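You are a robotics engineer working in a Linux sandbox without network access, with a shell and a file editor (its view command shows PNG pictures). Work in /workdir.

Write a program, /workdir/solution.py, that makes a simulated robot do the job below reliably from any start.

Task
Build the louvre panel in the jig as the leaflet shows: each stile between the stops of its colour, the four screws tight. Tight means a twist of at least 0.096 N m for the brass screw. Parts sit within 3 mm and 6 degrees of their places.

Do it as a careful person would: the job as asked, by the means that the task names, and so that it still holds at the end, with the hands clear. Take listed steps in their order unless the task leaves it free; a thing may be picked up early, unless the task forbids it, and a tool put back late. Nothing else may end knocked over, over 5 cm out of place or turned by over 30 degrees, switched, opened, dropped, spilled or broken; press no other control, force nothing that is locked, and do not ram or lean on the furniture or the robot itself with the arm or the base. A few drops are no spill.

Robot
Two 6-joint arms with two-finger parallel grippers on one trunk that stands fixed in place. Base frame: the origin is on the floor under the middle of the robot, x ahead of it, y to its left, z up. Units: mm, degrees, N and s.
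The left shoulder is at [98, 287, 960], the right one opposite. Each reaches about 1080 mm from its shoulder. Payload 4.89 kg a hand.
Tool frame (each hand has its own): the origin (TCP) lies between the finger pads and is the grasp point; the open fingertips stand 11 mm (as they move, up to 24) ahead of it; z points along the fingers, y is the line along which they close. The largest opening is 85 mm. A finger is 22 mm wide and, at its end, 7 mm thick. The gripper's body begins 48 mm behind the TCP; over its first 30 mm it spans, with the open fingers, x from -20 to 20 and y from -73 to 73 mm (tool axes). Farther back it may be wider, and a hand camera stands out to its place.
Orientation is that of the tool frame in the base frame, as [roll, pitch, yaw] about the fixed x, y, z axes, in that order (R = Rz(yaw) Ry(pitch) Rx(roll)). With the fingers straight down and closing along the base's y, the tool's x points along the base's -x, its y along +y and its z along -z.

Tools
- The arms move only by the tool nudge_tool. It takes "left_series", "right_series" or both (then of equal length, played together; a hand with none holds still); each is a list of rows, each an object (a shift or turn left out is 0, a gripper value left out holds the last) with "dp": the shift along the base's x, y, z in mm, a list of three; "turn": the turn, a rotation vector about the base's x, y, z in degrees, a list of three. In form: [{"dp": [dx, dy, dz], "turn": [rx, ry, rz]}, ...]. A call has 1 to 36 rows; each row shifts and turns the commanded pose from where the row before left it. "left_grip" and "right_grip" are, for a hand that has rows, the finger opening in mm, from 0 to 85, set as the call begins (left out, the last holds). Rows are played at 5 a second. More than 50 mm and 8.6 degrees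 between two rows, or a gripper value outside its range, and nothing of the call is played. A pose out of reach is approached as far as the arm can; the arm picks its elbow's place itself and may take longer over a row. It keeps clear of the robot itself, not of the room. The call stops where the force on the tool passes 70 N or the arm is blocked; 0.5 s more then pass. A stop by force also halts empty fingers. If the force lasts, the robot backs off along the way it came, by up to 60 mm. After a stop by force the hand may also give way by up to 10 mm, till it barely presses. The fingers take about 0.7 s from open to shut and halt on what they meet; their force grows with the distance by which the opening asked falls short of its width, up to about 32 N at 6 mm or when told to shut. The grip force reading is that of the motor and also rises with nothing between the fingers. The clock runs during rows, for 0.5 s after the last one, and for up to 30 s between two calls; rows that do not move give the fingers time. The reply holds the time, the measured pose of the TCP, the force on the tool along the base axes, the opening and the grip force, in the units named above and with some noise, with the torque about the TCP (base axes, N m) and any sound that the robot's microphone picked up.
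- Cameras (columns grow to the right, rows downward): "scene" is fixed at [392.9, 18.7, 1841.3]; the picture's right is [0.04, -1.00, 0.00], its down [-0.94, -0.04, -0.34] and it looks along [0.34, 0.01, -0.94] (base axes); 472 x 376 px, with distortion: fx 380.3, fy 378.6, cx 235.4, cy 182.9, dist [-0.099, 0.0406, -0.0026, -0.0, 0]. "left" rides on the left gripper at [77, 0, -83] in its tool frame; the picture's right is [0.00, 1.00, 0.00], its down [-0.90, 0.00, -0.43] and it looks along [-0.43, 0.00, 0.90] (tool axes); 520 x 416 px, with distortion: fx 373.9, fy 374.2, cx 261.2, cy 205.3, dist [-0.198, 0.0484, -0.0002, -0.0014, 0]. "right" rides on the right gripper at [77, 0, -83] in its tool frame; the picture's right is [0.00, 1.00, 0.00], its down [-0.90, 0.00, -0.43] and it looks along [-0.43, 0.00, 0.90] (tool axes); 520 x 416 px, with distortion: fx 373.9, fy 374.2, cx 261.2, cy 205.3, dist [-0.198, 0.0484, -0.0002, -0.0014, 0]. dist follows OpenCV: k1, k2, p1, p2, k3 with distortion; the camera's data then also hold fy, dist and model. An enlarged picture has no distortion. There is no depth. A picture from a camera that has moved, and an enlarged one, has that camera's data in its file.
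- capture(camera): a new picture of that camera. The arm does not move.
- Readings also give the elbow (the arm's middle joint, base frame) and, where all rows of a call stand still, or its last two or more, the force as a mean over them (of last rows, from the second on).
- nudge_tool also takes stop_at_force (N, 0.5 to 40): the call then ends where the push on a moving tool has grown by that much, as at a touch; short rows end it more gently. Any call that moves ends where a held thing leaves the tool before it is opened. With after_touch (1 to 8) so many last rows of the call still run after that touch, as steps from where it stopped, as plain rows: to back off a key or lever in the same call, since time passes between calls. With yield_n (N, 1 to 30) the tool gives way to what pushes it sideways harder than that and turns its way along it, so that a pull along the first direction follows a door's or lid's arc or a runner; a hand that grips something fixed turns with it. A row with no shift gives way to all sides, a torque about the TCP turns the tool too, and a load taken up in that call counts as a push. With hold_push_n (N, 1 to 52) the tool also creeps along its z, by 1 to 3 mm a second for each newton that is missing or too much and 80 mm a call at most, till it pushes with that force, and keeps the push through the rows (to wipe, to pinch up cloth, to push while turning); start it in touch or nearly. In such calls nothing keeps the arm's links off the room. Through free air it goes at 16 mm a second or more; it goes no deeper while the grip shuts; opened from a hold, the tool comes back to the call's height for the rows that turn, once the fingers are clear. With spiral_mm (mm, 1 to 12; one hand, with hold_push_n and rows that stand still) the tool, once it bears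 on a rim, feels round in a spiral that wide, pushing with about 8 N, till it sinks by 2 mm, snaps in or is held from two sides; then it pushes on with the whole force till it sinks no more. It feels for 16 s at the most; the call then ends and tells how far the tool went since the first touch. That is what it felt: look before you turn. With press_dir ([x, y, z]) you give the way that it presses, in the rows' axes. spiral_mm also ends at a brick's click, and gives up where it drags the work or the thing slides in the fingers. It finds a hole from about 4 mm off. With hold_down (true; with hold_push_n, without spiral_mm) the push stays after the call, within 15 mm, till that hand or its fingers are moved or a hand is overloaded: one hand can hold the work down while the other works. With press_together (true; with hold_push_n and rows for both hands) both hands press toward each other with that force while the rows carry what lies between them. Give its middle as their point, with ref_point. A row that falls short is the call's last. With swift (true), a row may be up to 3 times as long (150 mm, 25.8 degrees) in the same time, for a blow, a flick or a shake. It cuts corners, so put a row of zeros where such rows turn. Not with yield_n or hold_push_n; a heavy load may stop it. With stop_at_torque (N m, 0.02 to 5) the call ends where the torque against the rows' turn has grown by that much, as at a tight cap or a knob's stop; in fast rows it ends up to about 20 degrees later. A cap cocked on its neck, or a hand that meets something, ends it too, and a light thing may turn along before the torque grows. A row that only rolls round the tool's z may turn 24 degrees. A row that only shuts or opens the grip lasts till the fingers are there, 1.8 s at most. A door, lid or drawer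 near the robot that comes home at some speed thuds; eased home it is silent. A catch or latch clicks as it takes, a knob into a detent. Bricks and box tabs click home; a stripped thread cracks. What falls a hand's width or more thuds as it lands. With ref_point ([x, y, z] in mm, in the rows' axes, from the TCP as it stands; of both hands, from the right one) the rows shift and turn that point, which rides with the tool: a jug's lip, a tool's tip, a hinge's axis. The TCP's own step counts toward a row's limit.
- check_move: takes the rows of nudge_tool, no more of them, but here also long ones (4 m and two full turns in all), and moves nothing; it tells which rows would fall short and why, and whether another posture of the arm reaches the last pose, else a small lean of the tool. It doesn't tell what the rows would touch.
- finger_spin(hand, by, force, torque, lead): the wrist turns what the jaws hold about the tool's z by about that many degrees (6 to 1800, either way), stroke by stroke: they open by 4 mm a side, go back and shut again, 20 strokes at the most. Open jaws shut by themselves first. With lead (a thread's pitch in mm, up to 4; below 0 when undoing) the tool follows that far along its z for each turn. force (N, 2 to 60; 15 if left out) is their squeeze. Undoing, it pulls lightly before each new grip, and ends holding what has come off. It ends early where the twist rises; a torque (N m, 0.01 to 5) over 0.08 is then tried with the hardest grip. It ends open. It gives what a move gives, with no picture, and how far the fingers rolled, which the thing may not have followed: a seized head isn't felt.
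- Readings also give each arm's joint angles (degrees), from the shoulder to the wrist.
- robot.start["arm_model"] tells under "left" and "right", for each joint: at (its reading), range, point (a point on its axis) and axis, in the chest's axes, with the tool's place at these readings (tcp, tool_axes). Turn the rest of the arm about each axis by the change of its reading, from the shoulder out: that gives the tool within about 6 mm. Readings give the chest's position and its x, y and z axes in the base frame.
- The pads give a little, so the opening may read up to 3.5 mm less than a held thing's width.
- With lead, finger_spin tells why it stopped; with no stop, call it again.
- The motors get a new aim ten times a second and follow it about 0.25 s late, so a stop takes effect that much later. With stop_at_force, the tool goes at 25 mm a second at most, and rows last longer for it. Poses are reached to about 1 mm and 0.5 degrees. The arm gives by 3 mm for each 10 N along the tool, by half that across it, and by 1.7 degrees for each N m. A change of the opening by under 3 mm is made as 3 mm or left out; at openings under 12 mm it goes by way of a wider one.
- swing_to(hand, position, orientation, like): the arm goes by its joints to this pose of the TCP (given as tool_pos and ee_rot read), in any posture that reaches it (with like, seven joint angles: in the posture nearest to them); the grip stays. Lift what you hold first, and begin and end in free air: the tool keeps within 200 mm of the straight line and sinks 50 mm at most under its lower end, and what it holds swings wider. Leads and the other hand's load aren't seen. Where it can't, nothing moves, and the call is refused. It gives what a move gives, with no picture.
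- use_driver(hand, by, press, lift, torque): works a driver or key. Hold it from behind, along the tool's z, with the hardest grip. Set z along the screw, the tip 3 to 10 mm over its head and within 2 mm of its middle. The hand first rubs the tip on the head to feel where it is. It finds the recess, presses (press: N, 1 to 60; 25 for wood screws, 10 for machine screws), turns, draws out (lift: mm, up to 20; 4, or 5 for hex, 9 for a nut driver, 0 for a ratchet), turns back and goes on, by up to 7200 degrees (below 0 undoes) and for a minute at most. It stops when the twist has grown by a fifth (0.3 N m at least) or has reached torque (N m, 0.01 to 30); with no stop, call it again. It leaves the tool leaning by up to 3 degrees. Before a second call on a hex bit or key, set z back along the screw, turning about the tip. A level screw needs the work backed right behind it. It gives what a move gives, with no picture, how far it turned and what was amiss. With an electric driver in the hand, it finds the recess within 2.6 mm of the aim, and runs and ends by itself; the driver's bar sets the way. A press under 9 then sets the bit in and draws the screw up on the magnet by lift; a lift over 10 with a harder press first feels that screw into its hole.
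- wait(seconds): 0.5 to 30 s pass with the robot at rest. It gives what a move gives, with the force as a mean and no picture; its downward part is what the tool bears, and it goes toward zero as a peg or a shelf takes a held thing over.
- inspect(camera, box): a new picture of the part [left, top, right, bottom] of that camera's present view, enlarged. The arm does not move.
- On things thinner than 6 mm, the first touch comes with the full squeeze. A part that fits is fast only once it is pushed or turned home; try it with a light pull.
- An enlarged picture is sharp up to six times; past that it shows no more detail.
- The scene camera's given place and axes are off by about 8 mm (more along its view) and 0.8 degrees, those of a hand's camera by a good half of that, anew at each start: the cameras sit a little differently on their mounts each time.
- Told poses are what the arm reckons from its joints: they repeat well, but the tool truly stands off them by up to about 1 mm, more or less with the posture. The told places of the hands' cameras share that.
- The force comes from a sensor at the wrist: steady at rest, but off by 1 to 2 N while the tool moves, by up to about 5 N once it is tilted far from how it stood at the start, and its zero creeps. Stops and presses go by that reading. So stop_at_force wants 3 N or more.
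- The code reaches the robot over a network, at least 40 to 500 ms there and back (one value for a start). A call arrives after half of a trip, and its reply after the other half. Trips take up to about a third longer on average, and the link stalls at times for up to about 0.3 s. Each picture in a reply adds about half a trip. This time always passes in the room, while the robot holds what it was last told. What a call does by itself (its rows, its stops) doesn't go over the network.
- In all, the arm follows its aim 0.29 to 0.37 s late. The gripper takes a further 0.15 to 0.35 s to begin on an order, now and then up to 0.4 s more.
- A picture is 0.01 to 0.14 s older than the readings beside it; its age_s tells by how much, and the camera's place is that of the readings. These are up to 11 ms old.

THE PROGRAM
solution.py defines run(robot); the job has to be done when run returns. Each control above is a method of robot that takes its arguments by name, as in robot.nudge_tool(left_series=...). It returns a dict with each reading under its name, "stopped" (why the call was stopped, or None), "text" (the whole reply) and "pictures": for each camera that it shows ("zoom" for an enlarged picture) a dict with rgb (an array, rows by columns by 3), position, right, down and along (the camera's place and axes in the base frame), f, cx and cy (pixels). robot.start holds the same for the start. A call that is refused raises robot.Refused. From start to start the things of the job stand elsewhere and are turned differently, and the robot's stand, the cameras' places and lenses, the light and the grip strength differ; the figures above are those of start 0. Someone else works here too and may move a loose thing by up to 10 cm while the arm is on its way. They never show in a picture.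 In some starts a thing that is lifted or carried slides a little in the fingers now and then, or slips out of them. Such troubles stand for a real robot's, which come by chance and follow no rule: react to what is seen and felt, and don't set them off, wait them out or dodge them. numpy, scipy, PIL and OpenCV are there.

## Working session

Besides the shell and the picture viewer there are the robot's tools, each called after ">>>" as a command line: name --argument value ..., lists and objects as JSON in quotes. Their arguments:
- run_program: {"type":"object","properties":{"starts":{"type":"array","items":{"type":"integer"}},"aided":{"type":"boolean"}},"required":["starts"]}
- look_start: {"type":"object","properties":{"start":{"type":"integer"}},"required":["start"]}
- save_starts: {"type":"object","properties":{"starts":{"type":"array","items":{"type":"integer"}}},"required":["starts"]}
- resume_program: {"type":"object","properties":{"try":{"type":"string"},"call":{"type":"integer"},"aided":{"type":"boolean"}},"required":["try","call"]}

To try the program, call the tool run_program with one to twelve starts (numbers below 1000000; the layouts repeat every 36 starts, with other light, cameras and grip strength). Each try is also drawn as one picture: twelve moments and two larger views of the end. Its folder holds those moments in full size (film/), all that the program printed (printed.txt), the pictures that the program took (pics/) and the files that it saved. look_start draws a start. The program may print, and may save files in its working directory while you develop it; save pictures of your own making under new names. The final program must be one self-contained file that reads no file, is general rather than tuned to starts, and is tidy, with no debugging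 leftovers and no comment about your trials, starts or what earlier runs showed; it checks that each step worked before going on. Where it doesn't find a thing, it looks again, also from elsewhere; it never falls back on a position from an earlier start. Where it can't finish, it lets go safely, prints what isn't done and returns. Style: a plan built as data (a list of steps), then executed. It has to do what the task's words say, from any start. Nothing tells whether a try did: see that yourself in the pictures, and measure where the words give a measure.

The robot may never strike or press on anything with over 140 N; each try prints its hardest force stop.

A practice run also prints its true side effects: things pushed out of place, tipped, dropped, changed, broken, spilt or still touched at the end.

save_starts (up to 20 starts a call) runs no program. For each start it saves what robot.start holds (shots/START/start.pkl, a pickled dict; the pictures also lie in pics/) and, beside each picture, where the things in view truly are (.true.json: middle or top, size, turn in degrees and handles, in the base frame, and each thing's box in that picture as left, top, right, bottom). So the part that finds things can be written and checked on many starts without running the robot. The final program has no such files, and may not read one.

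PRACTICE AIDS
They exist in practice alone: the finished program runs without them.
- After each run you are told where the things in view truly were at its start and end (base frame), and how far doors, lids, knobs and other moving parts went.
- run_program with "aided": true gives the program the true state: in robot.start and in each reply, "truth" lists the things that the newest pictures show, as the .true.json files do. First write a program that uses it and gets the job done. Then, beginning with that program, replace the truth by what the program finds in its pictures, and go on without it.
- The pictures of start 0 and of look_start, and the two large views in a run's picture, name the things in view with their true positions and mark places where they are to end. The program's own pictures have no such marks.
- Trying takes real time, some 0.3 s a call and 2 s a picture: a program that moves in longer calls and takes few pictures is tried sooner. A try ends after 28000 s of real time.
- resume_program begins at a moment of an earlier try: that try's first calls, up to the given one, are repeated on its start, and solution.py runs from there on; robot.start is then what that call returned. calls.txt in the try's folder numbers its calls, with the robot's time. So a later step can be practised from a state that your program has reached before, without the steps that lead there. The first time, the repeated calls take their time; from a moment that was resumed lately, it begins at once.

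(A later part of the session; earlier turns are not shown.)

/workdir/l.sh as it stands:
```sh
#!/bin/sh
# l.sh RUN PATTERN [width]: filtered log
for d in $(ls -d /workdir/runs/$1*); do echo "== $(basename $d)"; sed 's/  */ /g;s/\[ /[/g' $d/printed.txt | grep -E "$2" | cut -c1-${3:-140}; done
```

```bash
cd /workdir; cat src/55*
```

```text
# ---------------------------------------------------------------- picking up and setting down

HEAVIEST = 1e-5  # the most that a part weighs, in N for each cubic mm of the box round it


def grasp_pose(width, low, offset, tilt, flip):
    """The tool's pose in a part's frame: across its y, leaning along it, the pads' lowest corner at height low."""
    lean = np.radians(tilt)
    anchor = shift(offset, 0, low + 8 * np.cos(lean) + 11 * abs(np.sin(lean)))
    return anchor @ turn(z=flip) @ turn(y=-tilt) @ FINGERS_DOWN @ shift(z=8 - fingertip(width))


def bar_grasps(shape, T, depths, offsets, tilts, lean=0):
    """(cost, width, grasp) options across a bar that lies at this pose; the first depths and offsets are liked best."""
    R = upright(T)
    _, width, height = np.abs(shape.size @ R[:3, :3]).round()
    depths = [height - 0.9, height - 3] if height < 12 else depths
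    return [(abs(tilt - lean) / 8 + abs(abs(offset) - abs(offsets[0])) / 12 + 2.5 * rank, width,
             R @ turn(z=flip) @ grasp_pose(width, height / 2 - depth, offset, tilt, 0))
            for rank, depth in enumerate(depths) for flip in (0, 180) for tilt in tilts for offset in offsets]


def choose_grasp(hand, name, options, seats, rise=60.0, T=None, limit=NO_WAY):
    """Of (cost, width, grasp) options, the best one where the part is, or at T, and at some seat: (width, opening, grasp)."""
    best, T = (limit, None), hand.world.poses[name] if T is None else T
    small = kind_of(name).shape is SCREW
    skip, floor = (name,), lying_flat(T)[2, 3] - 2 if small else 0.0
    for width in sorted({option[1] for option in options}):
        costs, _, grasps = (np.array(part) for part in zip(*[option for option in options if option[1] == width]))
        if len(seats):
            costs = costs + np.min([hand.price(seat @ grasps, width + 4, skip, rise, floor) for seat in seats], 0)
        costs = costs + hand.world.qualms(T @ grasps)
        if small:  # nothing else may come between the closing fingers
            costs = costs + NO_WAY * (hand.room(T @ grasps, 4.0, None, (name, "other hand"), floor) < -0.5)
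        for spare, extra in ((10, 0.0), (5, 1.5)):
            total = costs + extra + hand.price(T @ grasps, width + spare, skip, rise, floor)
            if total.min() < best[0]:
                best = total.min(), (width, width + spare, grasps[total.argmin()])
    note("grasp", name, best[0], *(best[1] or ()))  # dev
    return best[1]


def way_out(tool):
    """The steepest way up between the pads of a tool at this pose."""
    across = tool[:3, 1]
    return unit((0, 0, 1.001) - across * across[2])


def between_pads(measured, grasp):
    """A load's pose in the tool frame: as measured, but square and midway between the pads."""
    (x, _, z), (_, pitch, _) = difference(inverse(grasp), measured)
    return moved(inverse(grasp), (x, 0, z), (0, pitch, 0))


def take(hand, name, choice, slack, rise=60.0, touch=False):
    """Grips a thing as chosen, after a last look from above, and lifts it.

    With touch, the thing is small: the fingers feel for the bench first, and it may turn between them."""
    if choice is None:
        raise Trouble(f"there is no way to grip the {name}")
    world, (width, opening, grasp) = hand.world, choice
    up = way_out(world.poses[name] @ grasp)
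    world.snags.append(world.poses[name] @ grasp)
    hand.travel(moved(world.poses[name] @ grasp, rise * up), opening)
    view, idle = hand.look(), hand.force[2]
    twist = hand.torque  # dev
    keep("hover " + name, view, T=world.poses[name])  # dev
    if not world.refit(name, [view], slack):
        raise Trouble(f"the {name} does not show where it was")
    goal = world.poses[name] @ grasp
    hand.settle(moved(goal, np.round(rise * up)))
    if not hand.slide((4 * touch - rise) * up, 6.0) and touch:
        hand.slide((0, 0, -7), 3.0, 1.0)
    if distance(hand.pose, goal)[0] < 3.2:
        hand.grip(0)
    note("gripped", hand.gap, hand.force, np.r_[difference(goal, hand.pose)])  # dev
    if not (3.0 if touch else width - 3.5) < hand.gap < width + 3.5:
        hand.grip(max(opening, hand.gap + 5))
        hand.line(moved(hand.aim, rise * up), 15)
        raise Trouble(f"the fingers did not close on the {name}")
    hand.held, hand.load = name, (world.shapes[name], between_pads(inverse(hand.pose) @ world.poses[name], grasp))
    world.drop(name)
    world.lost.pop(name, None)
    world.snags.pop()
    if hand.line(above(hand.aim, 15), 5) or hand.line(above(hand.aim, rise - 15), 15):
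        raise Trouble(f"the {name} did not come up")
    hand.rest()
    note("weight", name, idle - hand.force[2], np.linalg.norm(twist - hand.torque))  # dev
    if idle - hand.force[2] > 1.6 + HEAVIEST * np.prod(hand.load[0].size):
        hand.slide((0, 0, -rise), 6.0, 2.0)
        world.snags.append(goal)
        leave(hand, rise)
        raise Trouble(f"something else came up with the {name}")


def fit_slid(hand, tool, views, slack):
    """The fit of a hand's load, with its tool at this pose. If need be, it is sought further down between the pads."""
    shape, held = hand.load
    best = Fit(shape, tool @ held, views, slack)
    if best.share < 0.5 or (best.support < 0.7 and shape is not SCREW):
        pinch, enough = tool @ shift(z=fingertip(hand.gap) - 5), best.share + best.support + 0.25
        for sag, swing in itertools.product(np.arange(5) * slack[2], (0, -8, 8, -16, 16)):
            T = moved(pinch, -sag * way_out(tool), swing * tool[:3, 1]) @ inverse(pinch) @ tool @ held
            fit = Fit(shape, T, views, slack)
            if fit.share + fit.support > enough:
                best, enough = fit, fit.share + fit.support + 0.05
    return best


def check_load(hand, view, slack):
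    """Brings the load's pose in the fingers up to date from a view of the hand's own camera."""
    shape, held = hand.load
    fit = fit_slid(hand, view.tool, [view], slack)
    keep("load " + hand.held, view, T=fit.pose)  # dev
    note("load", hand.gap, fit.share, fit.support, np.r_[difference(view.tool @ held, fit.pose)])  # dev
    if fit.share < 0.5:
        raise Trouble(f"the {hand.held} has shifted in the fingers")
    hand.load = shape, inverse(view.tool) @ fit.pose
    view.blinds[1] = shape, fit.pose


def best_seat(hand, seats, rise=60.0):
    """The number of the seat that the hand reaches best with its load."""
    prices = hand.price(np.array(seats) @ inverse(hand.load[1]), hand.gap + 4, rise=rise)
    if prices.min() >= NO_WAY:
        raise Trouble(f"the {hand.held} cannot be brought to its place as it is held")
    return prices.argmin()


def lower(hand, goal, mouth):
    """Lowers the load to the goal's height, most gently between the two heights of mouth. Tells how far short it stays.

    A part that is caught at one end turns in the fingers at a light push, so a twist ends the descent too."""
    stages = (mouth[0], 6.0, 3.0), (mouth[1], 3.5, 0.5), (5, 6.0, 3.0), (-4, 6.0, 1.0)
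    idle, before, short = hand.torque, np.inf, hand.pose[2, 3] - goal[2, 3]
    while 1.0 < short < before - 1.2 and np.linalg.norm(hand.torque - idle) < 0.25:
        height, force, step = next(stage for stage in stages if short > stage[0] + 2)
        met = hand.slide((0, 0, height - short), force, step)
        before, short = short, hand.pose[2, 3] - goal[2, 3]
        note("down", met, hand.force, hand.torque - idle, np.r_[difference(goal, hand.pose)])  # dev
    return short


def leave(hand, rise=60.0):
    """Lets go of the load where it stands, and draws the fingers off it."""
    shape, held = hand.load
    hand.world.put(hand.held, shape, hand.pose @ held)
    hand.release(hand.gap + 6)
    hand.line(moved(hand.aim, rise * way_out(hand.aim)), 15)


def set_down(hand, rests):
    """Sets the load down gently at the first of these poses that it can be brought to."""
    hand.travel_to_any(shift(z=60) @ np.array(rests[:6]) @ inverse(hand.load[1]))
    if not hand.slide((0, 0, -52), 4.0):
        hand.slide((0, 0, -14), 3.0, 1.0)
    note("set down", hand.held, hand.force, hand.pose @ hand.load[1])  # dev
    leave(hand)


def pass_on(giver, width, grasp):
    """The other hand takes the giver's load with this grasp, and the giver draws back."""
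    taker, (shape, held) = giver.other, giver.load
    T = giver.pose @ held
    goal = T @ grasp
    taker.travel(goal @ shift(z=-36), width + 15)
    taker.settle(goal @ shift(z=-36))
    if not taker.slide(goal[:3, 3] - taker.pose[:3, 3], 4.0):
        taker.settle(goal)
        taker.grip(0)
    note("taken over", taker.gap, taker.force, taker.torque, np.r_[difference(goal, taker.pose)])  # dev
    if abs(taker.gap - width) > 3:
        taker.grip(width + 15)
        taker.line(taker.aim @ shift(z=-36))
        raise Trouble(f"the {taker.side} hand did not get the {giver.held}")
    taker.held, taker.load = giver.held, (shape, between_pads(inverse(taker.pose) @ T, grasp))
    giver.release(round(giver.gap) + 15)
    giver.line(giver.aim @ shift(z=-60), 20)


# ---------------------------------------------------------------- stiles, rails and beads

GRIP_SLACK = (1.5, 3, 1, 0.3, 0.3, 1)
LOAD_SLACK = (6, 0.4, 5, 0.4, 6, 0.4)
SEARCH = [(0, 0), (-1, 0), (1, 0), (0, 1), (0, -1), (0, 0), (-2, 0), (2, 0)]  # the shifts tried where a part does not go in
WIDE_SEARCH = [*SEARCH, (1, 1), (-1, -1), (1, -1), (-1, 1), (0, 2), (0, -2)]


def woodwork_grasps(shape, T, depths=(25, 18, 12), reach=3):
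    offsets = np.array(sorted(range(-reach, reach + 1), key=abs)) * 0.08 * shape.size[0]
    return bar_grasps(shape, T, depths, offsets, range(-40, 41, 8))


def rests_for(shop, shape, T):
    """Poses on free spots for a bar, with the face up that is uppermost at this pose."""
    R = upright(T)
    length, width, height = np.abs(shape.size @ R[:3, :3])
    rests = [spot @ flat(0, 0, height / 2, yaw) @ inverse(R) for spot in shop.free_spots(length, width) for yaw in (0, 180)]
    if not rests:
        raise Trouble("there is no room to lay the part down")
    return np.array(rests)


def push_along(hand, name):
    """With the shut fingertips, pushes a bar that lies close beside something along its length, so that an end comes free."""
    world, options = hand.world, []
    shape, T = world.shapes[name], world.poses[name]
    skin = apply(T, shape.skin)
    bottom = skin[:, 2].min()
    for way in (T[:3, 0] * (1, 1, 0), T[:3, 0] * (-1, -1, 0)):
        room = gaps_to((skin + 55 * way)[None], np.zeros(len(skin)), world.things(skip=(name,)), bottom + 2)[0]
        x, y, _ = T[:3, 3] - (shape.size[0] / 2 + 25) * way
        for lean, spin in itertools.product(range(-30, 31, 10), range(0, 360, 90)):
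            start = flat(x, y, bottom + 3 + abs(lean) / 5, yaw_of(T)) @ turn(y=lean) @ turn(z=spin) @ FINGERS_DOWN @ shift(z=-fingertip(0))
            prices = hand.price(np.array([shift(*far * way) @ start for far in (0, 25, 50, 70)]), 0.0, (name,))
            overhangs = apply(inverse(hand.jig), T[:3, 3] + 55 * way)[0] < -130
            options.append((prices.max() + abs(lean) / 8 + 3 * max(-room, 0) + NO_WAY * overhangs, start, way))
    cost, start, way = min(options, key=lambda option: option[0])
    note("PUSH", cost, start, way)  # dev
    if cost < NO_WAY:
        hand.travel(above(start, 60), 0.0)
        if not hand.slide((0, 0, -60), 4.0):
            hand.slide(70 * way, 8.0)
        hand.line(moved(hand.aim, (0, 0, 60) - 10 * way), 15)


def lay_aside(shop, hand, name, seats=()):
    """Lays a part on a free spot, if possible on one from where it can be brought to one of the seats."""
    shape = kind_of(name).shape
    T = FINGERS_DOWN @ hand.load[1] if hand.held else shop.world.poses[name]
    rests = rests_for(shop, shape, T)
    if not hand.held:
        choice = choose_grasp(hand, name, woodwork_grasps(shape, T, (18, 12), 5), ())
        if choice is None:
            push_along(hand, name)
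        take(hand, name, choice, GRIP_SLACK)
    prices = hand.price(rests @ inverse(hand.load[1]), hand.gap + 6) + np.linspace(0, 3, len(rests))
    rests = rests[np.argsort(prices)[:np.sum(prices < NO_WAY)]]
    if len(seats):
        options = woodwork_grasps(shape, np.eye(4), (18,))
        tried = rests[::max(1, len(rests) // 60)][:40]
        rests = [*itertools.islice((T for T in tried if choose_grasp(hand, name, options, seats, T=T)), 3), *rests]
    set_down(hand, rests)


def turn_over(shop, name):
    """Gives a bar that lies on its side or its back a quarter turn: the left hand takes it by its other faces and lays it down."""
    left, right, world, shape = shop.left, shop.right, shop.world, kind_of(name).shape
    R = upright(world.poses[name])
    options = bar_grasps(shape, world.poses[name], (18, 12), (-25, 25, -35, 35, -15, 15), range(-40, 41, 8))
    take(right, name, choose_grasp(right, name, options, ()), GRIP_SLACK)
    pinch, width = apply(inverse(right.load[1]), (0, 0, 15))[0], abs(shape.size @ R[:3, 2])
    options = [(right.jig @ flat(-20, 0, 90, yaw) @ inverse(R @ turn(x=roll / 2)),
                R @ turn(x=roll) @ grasp_pose(width, 0, pinch - np.copysign(60, pinch), 0, flip))
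               for roll in (-90, 90) if (R @ turn(x=roll))[2, 2] > -0.5 for yaw in range(0, 360, 15) for flip in (0, 180)]
    places, grasps = (np.array(part) for part in zip(*options))
    costs = right.price(places @ inverse(right.load[1]), 70.0) + left.price(places @ grasps, 70.0) + (places @ grasps)[:, 0, 0]
    note("TURN", costs.min(), places[costs.argmin()], grasps[costs.argmin()])  # dev
    right.travel(places[costs.argmin()] @ inverse(right.load[1]))
    check_load(right, right.look(), LOAD_SLACK)
    pass_on(right, width, grasps[costs.argmin()])
    shop.park(right)
    lay_aside(shop, left, name)
    world.lost[name] = world.poses[name]
    shop.park(left)


def pick_woodwork(shop, name, seats):
    hand = shop.right
    for _ in range(5):
        T = shop.locate(hand, name, shop.survey_woodwork)
        if upright(T)[2, 2] < 0.5:
            turn_over(shop, name)
            continue
        choice = choose_grasp(hand, name, woodwork_grasps(kind_of(name).shape, T), seats)
        if choice is not None:
            return take(hand, name, choice, GRIP_SLACK)
        lay_aside(shop, hand, name, seats)
    raise Trouble(f"the {name} does not come to lie where it can be taken")


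def clear_jig(shop):
    """Looks for the woodwork, and moves what lies on the jig to the bench."""
    hand, world = shop.right, shop.world
    if hand.held:
        lay_aside(shop, hand, hand.held)
    overview = shop.survey_woodwork()
    for name in WOODWORK:
        if name not in world.poses:
            shop.hunt(hand, name, overview)
    for name in WOODWORK:
        if np.all(np.abs(apply(inverse(hand.jig) @ world.poses[name], world.shapes[name].skin)[:, :2]) < (118, 150), 1).any():
            shop.locate(hand, name, shop.survey_woodwork)
            lay_aside(shop, hand, name)
    shop.jig_cleared = True


def between_stiles(shop, y, z):
    """The pose midway between the stiles as they lie, at y along the panel and z over the plate."""
    near, far = (apply(shop.world.poses[name], (x, 5, 0))[:2] for name, x in (("red stile", -y), ("blue stile", y)))
    return flat(*(near + far) / 2, PLATE + z, np.degrees(np.arctan2(*(far - near)[::-1])))


def stile_seats(shop, side):
    return [shop.right.jig @ flat(90 * side, 0, 18, 90 * side)]


def rail_seats(shop, side):
    return [between_stiles(shop, 120 * side, 18) @ turn(z=flip) for flip in (0, 180)]


def bead_seats(shop, side):
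    return [shop.world.poses["blue stile" if side > 0 else "red stile"] @ shift(z=22)]


def view_panel(shop, y=0.0, stiles=True):
    """Looks down on the panel at y and, unless told not to, brings the stiles' poses up to date."""
    view = shop.right.look_at(shop.spot(0, y, 30), 300)
    keep("panel", view)  # dev
    for name in sorted(shop.seated & {"red stile", "blue stile"}) if stiles else ():
        shop.world.refit(name, [view], (2, 1, 2, 0.2, 0.2, 0.5))
    return view


def panel_offset(shop, view):
    """How far off its known place the panel shows from here. What the hand holds shows just as far off."""
    world, offsets = shop.world, [(np.inf, np.zeros(3))]
    for name in ("red stile", "blue stile"):
        fit = Fit(world.shapes[name], world.poses[name], [view], (2, 1.5, 2, 0.3, 0.3, 0.2), world.things(skip=(name,)))
        note("offset", name, fit.share, fit.spread, difference(world.poses[name], fit.pose)[0])  # dev
        if fit.share > 0.6:
            offsets.append((fit.spread[0], difference(world.poses[name], fit.pose)[0]))
    return shift(*min(offsets, key=lambda offset: offset[0])[1])


def snug_down(hand, goal, out, mouth):
    """Lowers a stile or a bead a little inboard, then brings it against the jig's outer stops. Tells how far short it stays."""
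    hand.settle(above(moved(goal, -2 * out), hand.pose[2, 3] - goal[2, 3]))
    short = lower(hand, goal, mouth)
    if short > 4.5:
        return short
    hand.line(above(hand.aim, 2), 2)
    hand.slide(5 * out, 3.0, 0.5)
    note("against", hand.force, np.r_[difference(goal, hand.pose)])  # dev
    return lower(hand, goal, mouth)


def miss_of(T, seat, reach):
    """How far a part's two ends, so far from its middle, are off their places."""
    ends = [(-reach, 0, 0), (reach, 0, 0)]
    return apply(T, ends) - apply(seat, ends)


def fit_woodwork(shop, name, seats_of, side):
    hand, world = shop.right, shop.world
    for holder in (hand, shop.left):
        if holder.held:
            shop.park(holder.other)
            lay_aside(shop, holder, name, seats_of(shop, side) if holder is hand else ())
    shop.park(shop.left)
    pick_woodwork(shop, name, seats_of(shop, side))
    way = best_seat(hand, seats_of(shop, side))
    seat = seats_of(shop, side)[way]
    along, out = seat[:3, 0], -seat[:3, 1]
    for dx, dy in SEARCH:
        hand.travel(above(seat @ inverse(hand.load[1]), 62))
        view = hand.look()
        check_load(hand, view, LOAD_SLACK)
        best_seat(hand, [seat])
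        if seats_of is rail_seats:
            goal = panel_offset(shop, view) @ seat @ shift(dx, dy) @ inverse(hand.load[1])
            hand.settle(above(goal, 62))
            short = lower(hand, goal, (39, 28))
        else:
            goal = seat @ shift(1.5 * dx - shop.misses.get(name, 0.0), dy) @ inverse(hand.load[1])
            short = snug_down(hand, goal, out, (46, 38) if seats_of is stile_seats else (11, 4))
        if short < 2.2:
            break
        hand.line(above(hand.aim, 62 - short), 10)
    else:
        raise Trouble(f"the {name} does not go down into its place")
    leave(hand)
    view = view_panel(shop, stiles=seats_of is not bead_seats)
    if not world.refit(name, [view], (4, 3, 2, 0.5, 1, 1.5)):
        raise Trouble(f"the {name} is not to be seen in its place")
    miss = miss_of(world.poses[name], seats_of(shop, side)[way], HOLE_X)
    note("MISS", name, miss.ravel())  # dev
    allowed = 1.5 + 0.15 * shop.tries if seats_of is bead_seats else 2.3
    if abs(miss.mean(0) @ along) > allowed or np.abs(miss).max() > 2.5:
        shop.misses[name] = shop.misses.get(name, 0.0) + np.clip(0.7 * miss.mean(0) @ along, -1, 1)
        raise Trouble(f"the {name} is not quite in its place")
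    shop.seated.add(name)
```

```bash
cd /workdir; ps aux | grep python | cut -c1-150; cat sim_b.py; cat /tmp/simb.txt | wc; cat src/50*
```

```text
agent    10291  0.0  0.0   4320  2656 ?        S    06:01   0:00 grep python
LY=pickle.load(open('/workdir/lying.pkl','rb'))
def sim(d):
    quiet();out=[]
    for T in LY[d[-2:]]:
        shop=built(d);hand=shop.left;W=shop.world;log=[T[:2,3].round().tolist(),round(np.degrees(np.arctan2(T[1,2],T[0,2])))]
        hand.look=lambda:None;W.refit=lambda *a:True;hand.rest=lambda *a:None;hand.force=np.zeros(3)
        def grip(o):
            hand.gap=9 if o==0 else o
        hand.grip=grip
        global note
        note=lambda *a:log.append((round(a[2],1),*a[3:5])) if a[0]=='grasp' and a[2] not in(14,100) else None
        try:
            look_down_at(shop,T[:3,3],170)
            place=apply(hand.jig,(-95,70,44));seats=facing(place,STARTED,range(-45,46,15))
            options = [((60 - tilt) / 4, *lying_grasp(0, -tilt)[1:]) for tilt in (60, 56, 52, 48)]
            for k in range(5):
                W.put('screw 4',SCREW,T)
                c=choose_grasp(hand,'screw 4',options,seats,30.)
                if c: take(hand,'screw 4',c,0,30.,True);log.append('TAKEN');hand.travel(above(seats[3],21)@inverse(hand.load[1]));break
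                p=lay_handy(shop,'screw 4');T=W.lost['screw 4'].copy();T[2,3]=Relief(W.on_bench(),p,10)(p)+3.4;look_down_at(shop,p,170)
                log.append((apply(inverse(hand.jig),p)[:2].round().astype(int).tolist(),round(np.degrees(np.arctan2(T[1,2],T[0,2])))))
        except Trouble as t: log.append(str(t))
        out.append(log)
    return d[-2:],out
for r in pmap(sim,[d for d in surveys() if len(LY.get(d[-2:],()))]):
    for o in r[1]: print(r[0],*[str(x).replace('np.float64','') for x in o])
      0       0       0


# ---------------------------------------------------------------- getting to know the bench

WOODWORK = ["red stile", "blue stile", "rail 1", "rail 2", "bead 1", "bead 2"]
SLATS = [f"slat {k}" for k in range(1, 7)]
RIGHT_SIDE = [(20, -20), (20, -290), (20, -540)]  # the spots that show the jig and the bench to its right
GLANCES = [(0, 0), (70, 90), (-70, -90), (-70, 110), (90, -70)]  # where a search looks instead, try by try


class Shop:
    """The two hands and what they know of the bench."""

    def __init__(self, robot):
        self.robot, self.world = robot, World()
        self.left, self.right = Hand(robot, "left", self.world), Hand(robot, "right", self.world)
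        self.left.other, self.right.other = self.right, self.left
        self.seated = set()  # the names of the parts that are in their places
        self.misses = {}  # how far a part was off its place the last time
        self.jig_cleared = False  # whether the jig's plate may serve to lay a part on for a while
        self.block_in_use = True  # whether screws are left in the screw block
        self.driver_yaw = 0.0  # how the driver is turned when it stands square in its block
        self.tries = 0  # how often the present step has failed

    def spot(self, x, y, z=0.0):
        """A point given in the jig's frame."""
        return apply(self.right.jig, (x, y, z))

    def park(self, hand):
        y = min(400 * SIDE[hand.side], 370 if self.right.jig is None else self.spot(0, 470)[1])  # clear of the wall
        hand.travel_to_any([shift(x, y, z) @ FINGERS_DOWN for x, z in ((520, 1080), (480, 1140))], None if hand.load else 85.0)

    def set_up(self):
        """Finds the jig and calibrates both hand cameras on it."""
        world = self.world
        world.put("unknown", block((700, 1500), (-900, 900), (BENCH, BENCH + 260)), np.eye(4))
        self.park(self.left)
        for centre in ((800, 0), (800, -200), (800, 150), (700, 0)):
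            share, jig, _ = find_jig(self.right.look_at((*centre, PLATE), 420), centre)
            if share > 0.6:
                break
        else:
            raise Trouble("the jig is not to be seen")
        self.right.jig = jig
        world.put("unknown", block((-250, 600), (-900, 900), (0, 55)), jig)
        world.put("jig", JIG, jig)
        world.put("wall", block((-900, 700), (670, 900), (-800, 1000)), jig)
        world.put("leaflet", block((150, 500), (-330, 330), (0, 260)), jig)
        world.put("tools", block((-150, 200), (430, 620), (0, 220)), jig)
        for hand in (self.right, self.left):
            self.calibrate(hand)
            self.park(hand)
        world.poses.update(dict.fromkeys(("jig", "wall", "leaflet", "tools"), self.right.jig))
        world.drop("unknown")
        views = [self.left.look_at(self.spot(120, 250), 400), self.right.look_at(self.spot(120, -130), 400)]
        (score, foot), = Plan(views, 0, self.spot(250, 0), (200, 450)).scan(LEAFLET_FOOT, range(-40, 41, 2), 1)
        note("leaflet", score, foot)  # dev
        if score > 0.6:
            world.put("leaflet", block((-3, 150), (-216, 216), (0, 335)), foot @ turn(y=35))

    def calibrate(self, hand):
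        jig, pictures, hand.tint = self.right.jig, [], np.ones(3)
        for x, y, yaw, far, gap in ((0, 0, 0, 350, 85), (-20, 110, -60, 260, 35), (-20, -110, -60, 260, 55),
                                    (-20, -110, 60, 260, 20), (-20, 110, 60, 260, 45)):
            pictures.append(hand.look_at(apply(jig, (x, y, 10)), far, yaw, grip=gap))
        _, jig, along = fit_jig(pictures[0], jig)
        for view in pictures:
            view.pose = view.told @ shift(z=along)
        hand.mount, hand.jig, quality = calibrate(pictures, jig)
        note("calibrated", hand.side, hand.mount, hand.jig, quality)  # dev
        if quality < 0.75:
            raise Trouble(f"the {hand.side} camera does not agree with the jig")
        hand.tint = tint_from(pictures[0], hand.jig)

    def overview(self, hand, spots, far=420):
        """Views of these spots of the bench; each new try looks from a little elsewhere."""
        self.park(hand.other)
        dx, dy = GLANCES[self.tries % len(GLANCES)]
        views = [hand.look_at(self.spot(x + dx, min(y + dy, 480)), far) for x, y in spots]
        [keep("survey", view) for view in views]  # dev
        return views

    def search(self, names, views, centre, half):
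        """Finds anew those of the named things that are neither in their places nor in a hand."""
        world = self.world
        loose = [name for name in names if name not in {*self.seated, self.left.held, self.right.held}]
        last = {name: world.poses.pop(name, world.lost.get(name)) for name in loose if name in {*world.poses, *world.lost}}
        for kind, group in itertools.groupby(loose, kind_of):
            group, others = list(group), world.on_bench()
            found = kind.search(views, self.spot(*centre), half, others, len(group), [last[n] for n in group if n in last])
            moves = [[min(distance(last[name], T)[0], 150) if name in last else 150 + rank for T in found]
                     for rank, name in enumerate(group)]
            for row, column in zip(*linear_sum_assignment(moves)):
                world.put(group[row], kind.shape, found[column])
                note("found", group[row], found[column])  # dev
        world.lost.update({name: T for name, T in last.items() if name not in world.poses})

    def survey_woodwork(self):
        views = self.overview(self.right, RIGHT_SIDE)
        self.search(WOODWORK, views, (40, -260), (300, 500))
        return views

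    def survey_supplies(self):
        """Finds what stands to the left of the jig: the drivers in their block, the slats, the screw block."""
        world = self.world
        views = self.overview(self.left, [(0, 290), (90, 460)])
        if self.left.held != "driver":
            views.append(self.left.look_at(self.spot(60, 500, 200), 300, tilt=25))
            self.search(["driver"], views, (50, 480), (240, 200))
        if "driver" in world.poses:
            top = world.poses["driver"]
            guesses = [flat(*top[:2, 3], BENCH, yaw_of(top) + yaw) @ shift(-HOLDER) for yaw in (0, 180)]
            fit = max((Fit(TOOL_BLOCK, T, views, (5, 5, 0, 0, 0, 12), [(DRIVER, top)]) for T in guesses), key=lambda fit: fit.share)
            note("tool block", fit.share, fit.pose)  # dev
            if fit.share > 0.55:
                world.drop("tools")
                world.put("tool block", TOOL_BLOCK, fit.pose)
                world.put("hand driver", block((-17, 17), (-17, 17), (70, 197)), fit.pose @ shift(-HOLDER))
        self.search([*SLATS, "comb", "screw block"], views, (50, 390), (330, 240))
        if "comb" not in world.poses and all(name in world.poses and name not in self.seated for name in SLATS):
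            middle = np.mean([world.poses[name][:2, 3] for name in SLATS], 0)
            world.put("comb", COMB, flat(*middle, BENCH, yaw_of(world.poses[SLATS[0]]) + 90))
        return views

    def hunt(self, hand, name, overview):
        """Finds a part that may have fallen and lie anyhow: where it was last, else where its colour shows."""
        world, shape = self.world, kind_of(name).shape
        hue, family = ("white", SLATS) if name in SLATS else ("brown", WOODWORK)
        last = [T for T in (world.poses.pop(name, None), world.lost.get(name)) if T is not None]
        alike = [(world.shapes[other], world.poses[other]) for other in family if other in world.poses]
        plan = Plan(overview, 20, self.spot(20, 200 * SIDE[hand.side]), (240, 460), 4.0, alike)
        patches = plan.scan(outline(hue, 130, 12, 16), range(0, 180, 10), 2, 100.0)
        searched = []
        for T in [*last, *(T for score, T in patches if score > 0.2)]:
            centre = np.r_[T[:2, 3], BENCH + 30]
            if all(np.linalg.norm(centre - spot) > 70 for spot in searched):
                searched.append(centre)
                views = [hand.look_at(centre, 340, heading(hand.side, centre) + yaw, 24) for yaw in (-50, 0, 50)]
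                pose = find_fallen(shape, hue, views, T, self.spot(-170, 0)[0], world.on_bench(), alike)
                [keep("hunt " + name, view, T=pose, centre=centre, world=dict(world.poses)) for view in views]  # dev
                note("HUNT", name, centre, pose)  # dev
                if pose is not None:
                    world.lost[name] = pose
                    return world.put(name, shape, pose)
        raise Trouble(f"the {name} is not to be seen")

    def locate(self, hand, name, survey):
        """The pose of a loose part, from a close look at it."""
        world, kind = self.world, kind_of(name)
        if self.tries or name not in world.poses:
            overview = survey()
            if name not in world.poses or name in world.lost or self.tries > 2:
                self.hunt(hand, name, overview)
        T = world.poses[name]
        yaw = (yaw_of(T) + 90 * (1 + (name in WOODWORK))) % 180 - 90
        view = hand.look_at(T[:3, 3], 260, yaw, 15, (0, 180, -180, -30, 30, -60, 60, -90, 90))
        keep("pre " + name, view, T=T)  # dev
        if not world.refit(name, [view], kind.slack):
            raise Trouble(f"the {name} is not where it was")
        T = world.poses[name]
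        if kind.shape in (BEAD, SLAT) and T[2, 2] < 0:
            T = T @ turn(x=180)
        world.poses[name] = bead_way_round(T, view) if kind.shape is BEAD else T
        return world.poses[name]

    def free_spots(self, length, width):
        """Poses where a bar of this size has room, the handiest first: on the jig's plate, else on the bench."""
        jig = self.right.jig
        patch = np.array([*itertools.product(np.linspace(-0.5, 0.5, 24) * (length + 16), np.linspace(-0.5, 0.5, 6) * (width + 26), [0])])

        def roomy(spots):
            room = gaps_to(spread_out(shift(z=9) @ spots, patch), np.zeros(len(patch)), self.world.on_bench())
            order = np.argsort(np.abs(spots[:, 0, 3] - jig[0, 3] + 10) / 40 - np.minimum(room, 9))
            return spots[order][room[order] > 1]

        spots = roomy(np.array([jig @ flat(x, y, 0, 90) for x in (0, -20, 20, 40) for y in (0, -20)]))
        if self.jig_cleared and len(spots):
            return spots
        plan = Plan(self.overview(self.right, RIGHT_SIDE), 0, self.spot(20, -300), (320, 480), 3.0)
        spots = np.array([jig @ flat(x, y, BENCH - PLATE, yaw)
                          for x in range(-140, 201, 17) for y in range(-600, -190, 17) for yaw in range(0, 180, 15)])
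        return roomy(spots[plan.at("green", spread_out(spots, patch)).mean(1) > 0.93])
```

```bash
cd /workdir; cat src/40* src/45*
```

```text
# ---------------------------------------------------------------- reach and clearance

SIDE = {"left": 1, "right": -1}
UPPER_ARM, FOREARM, SIDESTEP, WRIST, HAND = 425.0, 392.0, 134.1, 100.0, 242.1
JOINT_LOW = np.array([-160, -85, 9, -60, 25, -171])  # the joints' ranges, less a margin


def joint_high(gap):
    """The ranges' other ends. The wider the fingers are open, the sooner they meet the forearm."""
    return np.array([160, 105, 150, 200, 157 - gap / 7, 171])


def shoulder(side):
    return np.array([60.0, 420.0 * SIDE[side], 960.0])


def heading(side, point):
    """The direction in which an arm reaches out to a point."""
    return np.degrees(np.arctan2(*(point[:2] - shoulder(side)[:2])[::-1]))


def joints_for(side, poses):
    """The six joint angles for each tool pose, with the elbow up. Out of reach, the elbow is at zero."""
    m, poses = SIDE[side], np.reshape(poses, (-1, 4, 4))
    z = poses[:, :3, 2]
    wrist = poses[:, :3, 3] - HAND * z - shoulder(side)
    radius = np.maximum(np.hypot(wrist[:, 0], wrist[:, 1]), SIDESTEP)
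    bearing = np.arctan2(wrist[:, 1], wrist[:, 0]) + m * np.arcsin(SIDESTEP / radius)
    out, across = arm_plane(bearing)
    axis = np.cross(z, across)
    axis /= np.maximum(np.linalg.norm(axis, axis=1, keepdims=True), 1e-9)
    ahead, up = np.sum((wrist - WRIST * axis) * out, 1), (wrist - WRIST * axis)[:, 2]
    elbow = np.arccos(np.clip((ahead ** 2 + up ** 2 - UPPER_ARM ** 2 - FOREARM ** 2) / (2 * UPPER_ARM * FOREARM), -1, 1))
    lift = np.arctan2(ahead, up) - np.arctan2(FOREARM * np.sin(elbow), UPPER_ARM + FOREARM * np.cos(elbow))
    dip = np.arctan2(-axis[:, 2], np.sum(axis * out, 1))
    swing = np.pi / 2 + m * np.arcsin(np.clip(np.sum(z * across, 1), -1, 1))
    roll = -m * np.arctan2(np.sum(poses[:, :3, 1] * axis, 1), -np.sum(poses[:, :3, 0] * axis, 1))
    return np.degrees(np.stack([-m * bearing, lift, elbow, lift + elbow - dip, swing, roll], 1))


def sweep_of(change):
    """A measure of how far these changes of the joint angles move the hand."""
    return np.abs(change * [1, 1, 1, 0.5, 0.5, 0.3]).max(-1)


def arm_plane(bearing):
    c, s = np.cos(bearing), np.sin(bearing)
    return np.stack([c, s, 0 * c], 1), np.stack([-s, c, 0 * c], 1)


def arm_at(side, joints):
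    """For each set of joint angles, the tool's pose and the middles of balls that cover the arm."""
    m, up = SIDE[side], np.array([0.0, 0.0, 1.0])
    q = np.radians(np.reshape(joints, (-1, 6))).T[:, :, None]
    out, across = arm_plane(-m * q[0, :, 0])
    bend, dip = q[1] + q[2], q[1] + q[2] - q[3]
    elbow = shoulder(side) + UPPER_ARM * (np.sin(q[1]) * out + np.cos(q[1]) * up) - m * 7 * across
    knuckle = elbow + FOREARM * (np.sin(bend) * out + np.cos(bend) * up)
    axis = np.cos(dip) * out - np.sin(dip) * up
    corner = knuckle - m * (SIDESTEP - 7) * across
    wrist = corner + WRIST * axis
    z = np.sin(q[4]) * np.cross(across, axis) - m * np.cos(q[4]) * across
    x = -np.cos(q[5]) * axis - m * np.sin(q[5]) * np.cross(axis, z)
    poses = np.tile(np.eye(4), (len(z), 1, 1))
    poses[:, :3] = np.stack([x, np.cross(z, x), z, wrist + HAND * z], 2)
    links = [(elbow, knuckle, 17), (knuckle - m * 60 * across, corner, 4), (corner - 20 * axis, wrist, 6)]
    drum = [knuckle + 20 * k * across + (49 if abs(k) == 2 else 46) * (np.cos(a) * out + np.sin(a) * up)
            for k in range(-2, 3) for a in (np.arange(16) + k / 2) * np.pi / 8]
    return poses, np.stack([a + (b - a) * k for a, b, n in links for k in np.linspace(0, 1, n)] + drum, 1)


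ARM_RADII = np.r_[62, 60, 58, 56, 56, 50, np.full(6, 42.0), 60, 62, 62, 62, 55, np.full(10, 43.0), np.full(80, 20.0)]


def hand_balls(gap):
    """Balls (x, y, z, radius) that cover the hand at this opening, in the tool frame."""
    tip, half = fingertip(gap), gap / 2
    balls = [(0, 0, z, 44) for z in range(-135, -271, -27)]
    balls += [(28 * np.cos(a), 28 * np.sin(a), -108, 15) for a in np.arange(8) * np.pi / 4]
    balls += [(-45, 0, -95, 19), (-45, 0, -114, 19), (83, 0, -101, 27), (55, 0, -120, 14)]
    for s in (-1, 1):
        balls += [(x, s * (half + 3.75), tip - 3.75 - 7 * k, 3.75) for x in (-7.25, 0, 7.25) for k in range(5)]
        balls += [(x, s * (half + y), tip - back, 4) for x in (-3, 3) for y, back in ((6, 14), (9, 22), (10, 30))]
        balls += [(x, s * (half + y), tip - 1.5, 1.5) for x in (-9.7, 9.7) for y in (1.3, 5.7)]
        balls += [(0, s * (half + 9), tip - 45, 9)]
        balls += [(x, s * y, z, 8) for x in (-13, 13) for y, z in np.linspace((half + 8, tip - 44.5), (13 + gap / 12, -68), 5)]
        knee, hip = np.array([half + 27, tip - 50]), np.array([53 + 0.14 * gap, -62 - 0.3 * gap])
        balls += [(x, s * y, z, 11) for x in (-5, 5) for y, z in np.linspace(knee, hip, 4)]
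        balls += [(0, s * 14, -68, 21), (0, s * 30, -80, 21)]
    return np.array(balls, float)


def gaps_to(points, radii, things, floor=0.0):
    """For each row of balls, the least gap to those boxes of these (shape, pose) pairs that rise above a floor."""
    least = np.full(len(points), 99.0)
    low, high = points.min(1) - radii.max(), points.max(1) + radii.max()
    for shape, T in things:
        corners = apply(T, list(itertools.product(*zip(shape.low.min(0), shape.high.max(0)))))
        rows = np.all((low < corners.max(0) + 40) & (high > corners.min(0) - 40), 1)
        if rows.any():
            local = apply(inverse(T), points[rows]).astype(np.float32)
            for middle, half in zip(np.float32(shape.high + shape.low) / 2, np.float32(shape.high - shape.low) / 2):
                if T[2] @ (*middle, 1) + np.abs(T[2, :3]) @ half > floor:
                    beyond = np.abs(local - middle) - half
                    gap = np.linalg.norm(np.maximum(beyond, 0), axis=2) + np.minimum(beyond.max(2), 0) - radii
                    least[rows] = np.minimum(least[rows], gap.min(1))
    return least


# ---------------------------------------------------------------- a hand and its camera

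NO_WAY = 100.0  # the price of a pose that the hand cannot take


class Trouble(Exception):
    """Something did not go as planned; the step looks again and tries anew."""


class NoWay(Trouble):
    """A hand finds no free way to a pose, and so has not moved."""


class Hand:
    def __init__(self, robot, side, world):
        self.robot, self.side, self.world = robot, side, world
        self.other = None
        self.mount = np.eye(4)  # how far the camera is off its told place
        self.tint = np.ones(3)  # the gains that take out its colour cast
        self.jig = None  # the jig's pose as this hand sees it
        self.held = None  # the name of what the hand holds
        self.load = None  # its shape, and its pose in the tool frame
        self.random = np.random.default_rng(0)
        self.read(robot.start)
        self.aim = self.pose  # the commanded pose

    def read(self, reply):
        self.pose = shift(*reply[f"{self.side}_tool_pos"])
        self.pose[:3, :3] = Rotation.from_euler("xyz", reply[f"{self.side}_ee_rot"], degrees=True).as_matrix()
        self.gap = float(reply[f"{self.side}_finger_gap"])
        self.force = np.array(reply.get(f"{self.side}_mean force", reply[f"{self.side}_ft_force"]), float)
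        self.torque = np.array(reply[f"{self.side}_torque"], float)
        self.reply = reply

    # ---- moving

    def play(self, poses, grip=None, **options):
        """Runs through these poses, one a row. Tells whether a force stopped it."""
        for first in range(0, len(poses), 36):
            rows = []
            for T in poses[first:first + 36]:
                dp, dr = difference(self.aim, T)
                rows.append({"dp": dp.tolist(), "turn": dr.tolist()})
                self.aim = T
            if grip is not None:
                options[f"{self.side}_grip"] = float(grip)
            self.read(self.robot.nudge_tool(**{f"{self.side}_series": rows}, **options))
            stopped = self.reply["stopped"]
            if stopped or "hold_push_n" in options or distance(self.aim, self.pose)[0] > 12:
                self.aim = self.pose
            [note("LEANT", key, self.pose) for key in self.reply if "leant" in key]  # dev
            if "left the tool" in str(stopped):
                self.rest(1.0)
            self.mind_load()
            if stopped:
                return True
        return False

    def line(self, goal, step=30.0, **options):
        return self.play(between(self.aim, goal, step, 6.0), **options)

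    def feel(self, goal, force, step=4.0, **options):
        """Goes slowly toward the goal. Tells whether it met something."""
        return self.line(goal, step, stop_at_force=force, **options)

    def rest(self, seconds=0.5):
        self.read(self.robot.wait(seconds=seconds))
        self.mind_load()

    def mind_load(self):
        """Raises Trouble if the fingers have shut on nothing where they held something."""
        if self.held and self.gap < 2.5:
            name, self.world.lost[self.held] = self.held, self.pose @ self.load[1]
            self.held = self.load = None
            raise Trouble(f"the {name} has slipped out of the {self.side} hand")

    def grip(self, opening):
        self.play([self.aim] * 3, opening)

    def release(self, opening):
        self.grip(opening)
        self.held = self.load = None

    def settle(self, goal):
        """The arm takes aims in steps of 1 mm and 0.5 degrees. Goes to the step nearest to the goal."""
        for _ in range(3):
            dp, dr = difference(self.pose, goal)
            dp, dr = np.round(dp) * (np.abs(dp) > 0.62), np.round(2 * dr) / 2 * (np.abs(dr) > 0.32)
            if not dp.any() and not dr.any():
                break
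            if self.line(moved(self.aim, dp, dr), 5):
                raise Trouble(f"the {self.side} hand met something")

    def slide(self, dp, force, step=4.0):
        """Goes slowly by whole millimetres. Tells whether it met something."""
        return self.feel(moved(self.aim, np.round(dp)), force, step)

    # ---- planning

    def balls(self, joints, gap, load):
        poses, arm = arm_at(self.side, joints)
        hand = hand_balls(gap)
        if load is not None:
            hand = np.vstack([hand, np.c_[apply(load[1], load[0].skin), np.zeros(len(load[0].skin))]])
        return (spread_out(poses, hand[:, :3]), hand[:, 3]), (arm, ARM_RADII)

    def room_at(self, joints, gap=None, load=None, skip=(), floor=0.0):
        """The least gap to anything at each set of joint angles; far below zero if out of reach."""
        room, gap = np.full(len(joints), -99.0), self.gap if gap is None else gap
        rows = np.all((joints > JOINT_LOW) & (joints < joint_high(gap)), 1)
        if not rows.any():
            return room
        things = self.world.things(skip)
        if self.other.load and not {"other hand", "other load"} & set(skip):
            things.append((self.other.load[0], self.other.pose @ self.other.load[1]))
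        groups = self.balls(joints[rows], gap, load)
        room[rows] = np.min([gaps_to(points, radii, things, floor) for points, radii in groups], 0)
        if "other hand" not in skip:
            theirs = self.other.balls(joints_for(self.other.side, self.other.pose), self.other.gap, None)
            for (points, radii), (spots, sizes) in itertools.product(groups, theirs):
                big, large = radii > 10, sizes > 10
                apart = np.linalg.norm(points[:, big, None] - spots[:, None, large], axis=3)
                room[rows] = np.minimum(room[rows], (apart - radii[big, None] - sizes[large]).min((1, 2)) - 5)
        return room

    def room(self, poses, gap=None, load=None, skip=(), floor=0.0):
        return self.room_at(joints_for(self.side, poses), gap, load, skip, floor)

    def price(self, poses, gap, skip=(), rise=60.0, floor=0.0):
        """What speaks against each pose: little room at it or above it, or an arm at full stretch."""
        skip = (*skip, "other hand")
        room = np.minimum(*(self.room(shift(z=z) @ poses, gap, None, skip, floor) for z in (0, rise)))
        stretch = np.maximum(25 - joints_for(self.side, poses)[:, 2], 0) / 4
        return stretch + 4 * np.clip(2 - room, 0, 3) + 0.3 * np.clip(8 - room, 0, 6) + NO_WAY * (room < -0.5)

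    def route(self, goal, gap):
        """Joint angles along a free way to the goal. If need be, trees of waypoints grow from both ends until they meet."""
        start, end = joints_for(self.side, [self.aim, goal])
        start = np.clip(start, JOINT_LOW + 0.1, joint_high(gap) - 0.1)
        ends, margin = self.room_at(np.array([start, end]), gap, self.load), 14.0

        def straight(a, b):
            return np.linspace(a, b, int(sweep_of(b - a)) + 2)

        def advance(a, b):
            """The last spot that keeps the margin on the straight way from a to b; b itself if all of them do."""
            way = straight(a, b)
            need = np.min([room - 1 + 1.5 * sweep_of(way - spot) for spot, room in zip((start, end), ends)], 0)
            blocked = self.room_at(way, gap, self.load) < np.minimum(need, margin)
            return way[max(blocked.argmax() - 2, 0)] if blocked.any() else b

        def shortened(stops):
            skip = next((k for k in range(len(stops) - 1, 1, -1) if advance(stops[0], stops[k]) is stops[k]), 1)
            way = straight(stops[0], stops[skip])
            return way if skip == len(stops) - 1 else np.vstack([way, shortened(stops[skip:])])

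        if advance(start, end) is end:
            return straight(start, end)
        trees = [[start]], [[end]]
        for attempt in range(300 if ends[1] > -3 else 0):
            wild, margin = min(1.0, attempt / 60), 14.0 if attempt < 120 else 8.0
            share = self.random.choice([0.0, 0.5, 1.0, self.random.random()])
            base = arm_at(self.side, start + share * (end - start))[0][0]
            lift = [-self.random.uniform(0, 30 + 220 * wild), self.random.normal(0, 90 * wild),
                    self.random.uniform(20, 70 + 130 * wild)]
            via = joints_for(self.side, moved(base, lift, self.random.normal(0, 12 * wild, 3)))[0]
            for tree in trees:
                branch = min(tree, key=lambda stops: sweep_of(via - stops[-1]) + 4 * len(stops))
                tree.append([*branch, advance(branch[-1], via)])
            ahead, behind = trees[0][-1], trees[1][-1][::-1]
            if advance(ahead[-1], behind[0]) is behind[0]:
                return shortened(ahead + behind)
        raise NoWay(f"no free way for the {self.side} hand")

    def travel(self, goal, grip=None):
        """Goes to the goal by a free way, easing in and out."""
        if distance(self.aim, self.pose)[0] > 2.5:
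            self.aim = self.pose
        if grip is not None and grip < self.gap - 3:
            self.grip(grip)
        gap = self.gap if grip is None else grip
        if max(distance(self.aim, goal)) < 0.1 and abs(gap - self.gap) < 3:
            return
        start, joints = self.aim, self.route(goal, gap)
        poses = arm_at(self.side, joints)[0]
        step, angle = (32.0, 6.0) if self.load else (42.0, 7.5)
        moves = np.array([distance(a, b) for a, b in zip(poses, poses[1:])]) / [step, angle]
        narrow = self.room_at(joints[1:], gap, self.load) < 13
        run = np.r_[0, np.cumsum(moves.max(1) * (1 + narrow) + 1e-6)]
        speeds = np.r_[0.35, 0.7, np.ones(max(0, int(np.ceil(run[-1] - 2.1)))), 0.7, 0.35]
        marks = np.cumsum(speeds) * run[-1] / speeds.sum()
        rows = arm_at(self.side, np.stack([np.interp(marks, run, q) for q in joints.T], 1))[0]
        rows = between(self.aim, rows[0], 45, 8) + list(rows[1:-1]) + [goal]
        if self.play(rows, grip) or distance(self.pose, goal)[0] > 5:
            reached = np.argmin([sum(distance(self.pose, T)) for T in rows])
            self.aim, back = self.pose, [start, *rows][reached::-1][:4]
            self.play(between(self.aim, back[0], 30, 6) + back[1:])
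            raise Trouble(f"the {self.side} hand was held up on its way")

    def travel_to_any(self, goals, grip=None):
        """Goes to the first of these poses that a free way leads to."""
        for goal in goals:
            with contextlib.suppress(NoWay):
                return self.travel(goal, grip)
        raise NoWay(f"the {self.side} hand finds no place to go to")

    # ---- looking

    def view(self, picture):
        view = View(picture, self.gap, self.mount, self.tint)
        if self.load:
            view.blinds.append((self.load[0], view.tool @ self.load[1]))
        return view

    def look(self):
        self.rest()
        return self.view(self.robot.capture(camera=self.side)["pictures"][self.side])

    def lookouts(self, target, far, yaw, tilt, turns):
        """Free tool poses that put the target in the picture's clear part, those nearest the wish first."""
        options, clear = [], unit([0.42 if self.load else 0.0, -0.08, 1])
        for dy, dt, scale in itertools.product(turns, (0, 8, 16, 26, 36, 46, -12, -24, -36), (1.0, 0.85, 1.2, 1.5)):
            camera = turn(z=yaw + dy) @ turn(y=25.48 - tilt - dt) @ FINGERS_DOWN @ LENS
            camera[:3, 3] = target - camera[:3, :3] @ clear * far * scale
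            cost = abs((dy + 90) % 180 - 90) / 3 + abs(yaw + dy) / 30 + abs(dt) + 60 * abs(scale - 1)
            options.append((cost + 40 * (dt < 0) + 25 * (dt > 40 or scale > 1.3), camera @ inverse(LENS)))
        poses = np.array([T for _, T in sorted(options, key=lambda option: option[0])])
        return poses[self.room(poses, 85.0, self.load) > 14]

    def look_at(self, target, far, yaw=0.0, tilt=20.0, turns=(0, -20, 20, -40, 40), grip=85.0, patch=()):
        """A view of the target, in which nothing known hides those points of the patch round it that show from above."""
        points, things = np.reshape(patch, (-1, 3)) + target, self.world.things()
        points = points[~hidden(np.add(target, (0, 0, 1e4)), points, things, 0.0)]
        poses = (T for T in self.lookouts(np.asarray(target, float), far, yaw, tilt, turns)
                 if not hidden((T @ LENS)[:3, 3], points, things, 0.0).any())
        self.travel_to_any(itertools.islice(poses, 0, 25, 5), None if self.load else grip)
        return self.look()


class World:
    """Where the things are, as far as is known."""

    def __init__(self):
        self.shapes, self.poses = {}, {}
        self.lost = {}  # where things were last seen that have fallen or are not found
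        self.snags = []  # the tool poses at which a thing could not be taken
        self.put("bench", Shape([], [[(560, 1500), (-900, 900), (BENCH - 50, BENCH)]]), np.eye(4))

    def put(self, name, shape, T):
        self.shapes[name], self.poses[name] = shape, T

    def drop(self, name):
        self.poses.pop(name, None)

    def refit(self, name, views, slack):
        """Brings a thing's pose up to date. Tells whether it is still about where it was."""
        shape = self.shapes[name]
        fit = Fit(shape, self.poses[name], views, slack, self.things(skip=(name,)))
        note("refit", name, fit.share, fit.support, fit.pose, np.r_[difference(self.poses[name], fit.pose)])  # dev
        brass = shape is SCREW and fit.share > 0.3 and brassiness(views[0], fit.pose, 0) > 0.6  # in dim light, a screw's edges fade
        if not brass and (fit.share < 0.55 or (fit.share < 0.8 and fit.support < 0.35)):
            return False
        self.poses[name] = fit.pose
        for floor in (BENCH, PLATE):
            z = floor - shape.low[:, 2].min()
            if abs(fit.pose[2, 3] - z) < 2.5 and tilt_of(fit.pose) < 1.0 and shape.size[2] > 12:
                self.poses[name] = flat(*fit.pose[:2, 3], z, yaw_of(fit.pose))
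        return True

    def qualms(self, poses):
        """What speaks against each tool pose for being like one that has failed."""
        offs = [inverse(snag) @ poses for snag in self.snags]
        return sum(8 * (np.linalg.norm(off[:, :3, 3], axis=1) < 15) * (1 + (np.trace(off, 0, 1, 2) > 3.95)) for off in offs)

    def things(self, skip=()):
        return [(self.shapes[name], T) for name, T in self.poses.items() if name not in skip]

    def on_bench(self):
        """The things whose true shapes are known."""
        return self.things(skip=("bench", "leaflet", "wall", "tools"))
```

```bash
cd /workdir; ./l.sh 063_start307 'TROUBLE|HUNT|MISS' 170 | head -30; ls -d runs/* 2>/dev/null | tail -3; ls | head -100 | tr '\n' ' '
```

```text
== 063_start307
[100 199] MISS red stile [-0.1 0.1 0. 0.22 0.1 0. ]
[132 264] MISS blue stile [1.25 -0.82 0. 0.18 -0.83 0. ]
[159 321] MISS rail 1 [1.03 0.66 0. 1.03 0.45 0. ]
[179 365] TROUBLE fit the right rail the rail 2 has slipped out of the right hand None None
[200 398] HUNT rail 2 [857.26 -201.44 770. ] <[856.9 -201. 759.1] r[0.3 0.3 -15.2]>
[282 543] TROUBLE fit the right rail the rail 2 does not go down into its place None None
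[385 733] TROUBLE fit the right rail the rail 2 does not go down into its place None None
[411 783] HUNT rail 2 [829.67 -22.48 770. ] <[829.2 -22.5 769.8] r[-0.7 0. -89.8]>
[481 924] MISS rail 2 [0.39 -0.63 0. 0.39 -0.33 0. ]
[529 1026] MISS slat 1 [1. 0.46 0.29 0.31] [0.01 0.98 -0.97 0.01 1.76 -1.68]
[576 1126] MISS slat 2 [1. 0.53 0.24 0.42] [0. 0.56 -0.57 0.01 1.24 -1.19]
[627 1234] MISS slat 3 [1. 0.52 0.26 0.41] [0. 0.58 -0.58 0. 1.05 -1.02]
[701 1370] MISS slat 4 [1. 0.54 0.21 0.5 ] [0. 0.43 -0.44 0. 1.13 -1.08]
[758 1486] MISS slat 5 [1. 0.53 0.26 0.5 ] [0. 0.84 -0.82 0. 1.26 -1.21]
[806 1590] MISS slat 6 [0.98 0.5 0.38 0.4 ] [0. 0.96 -0.91 0. 1.17 -1.1 ]
[835 1650] MISS bead 1 [-0.32 0.47 0.73 -0.38 0.47 0.89]
[864 1712] MISS bead 2 [0.17 -0.71 -0.25 0.42 -0.71 -0.05]
runs/063_start315
runs/063_start316
runs/063_start317
NOTES.md _x.py _y.py _z.py ba.py base.py c1.pkl c1.py c2.py c3.py c4.py c5.py cal.pkl cal1.py dev.py devlib.py ed.py f1.py f2.py f3.py f4.py fresh.py l.sh lying.pkl m0.pkl m1.py m2.py mk.sh p.sh pics q1.py q2.py q3.py q4.py q5.py q6.py q7.py q8.py r.sh rr.py runs sheet.py shots show.py sim_b.py sim_d.py sim_f.py sim_g.py sim_t.py solution.py src src_048 src_053 src_061 src_063 src_ctx5 src_old start0 sv.py sv2.py t1.py t2.py t3.py t4.py t5.py t6.py t7.py t8.py t9.py th.py th0.pkl tst_screws.py v1.py v2.py v3.py w.sh x.sh y.sh z.sh 
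```

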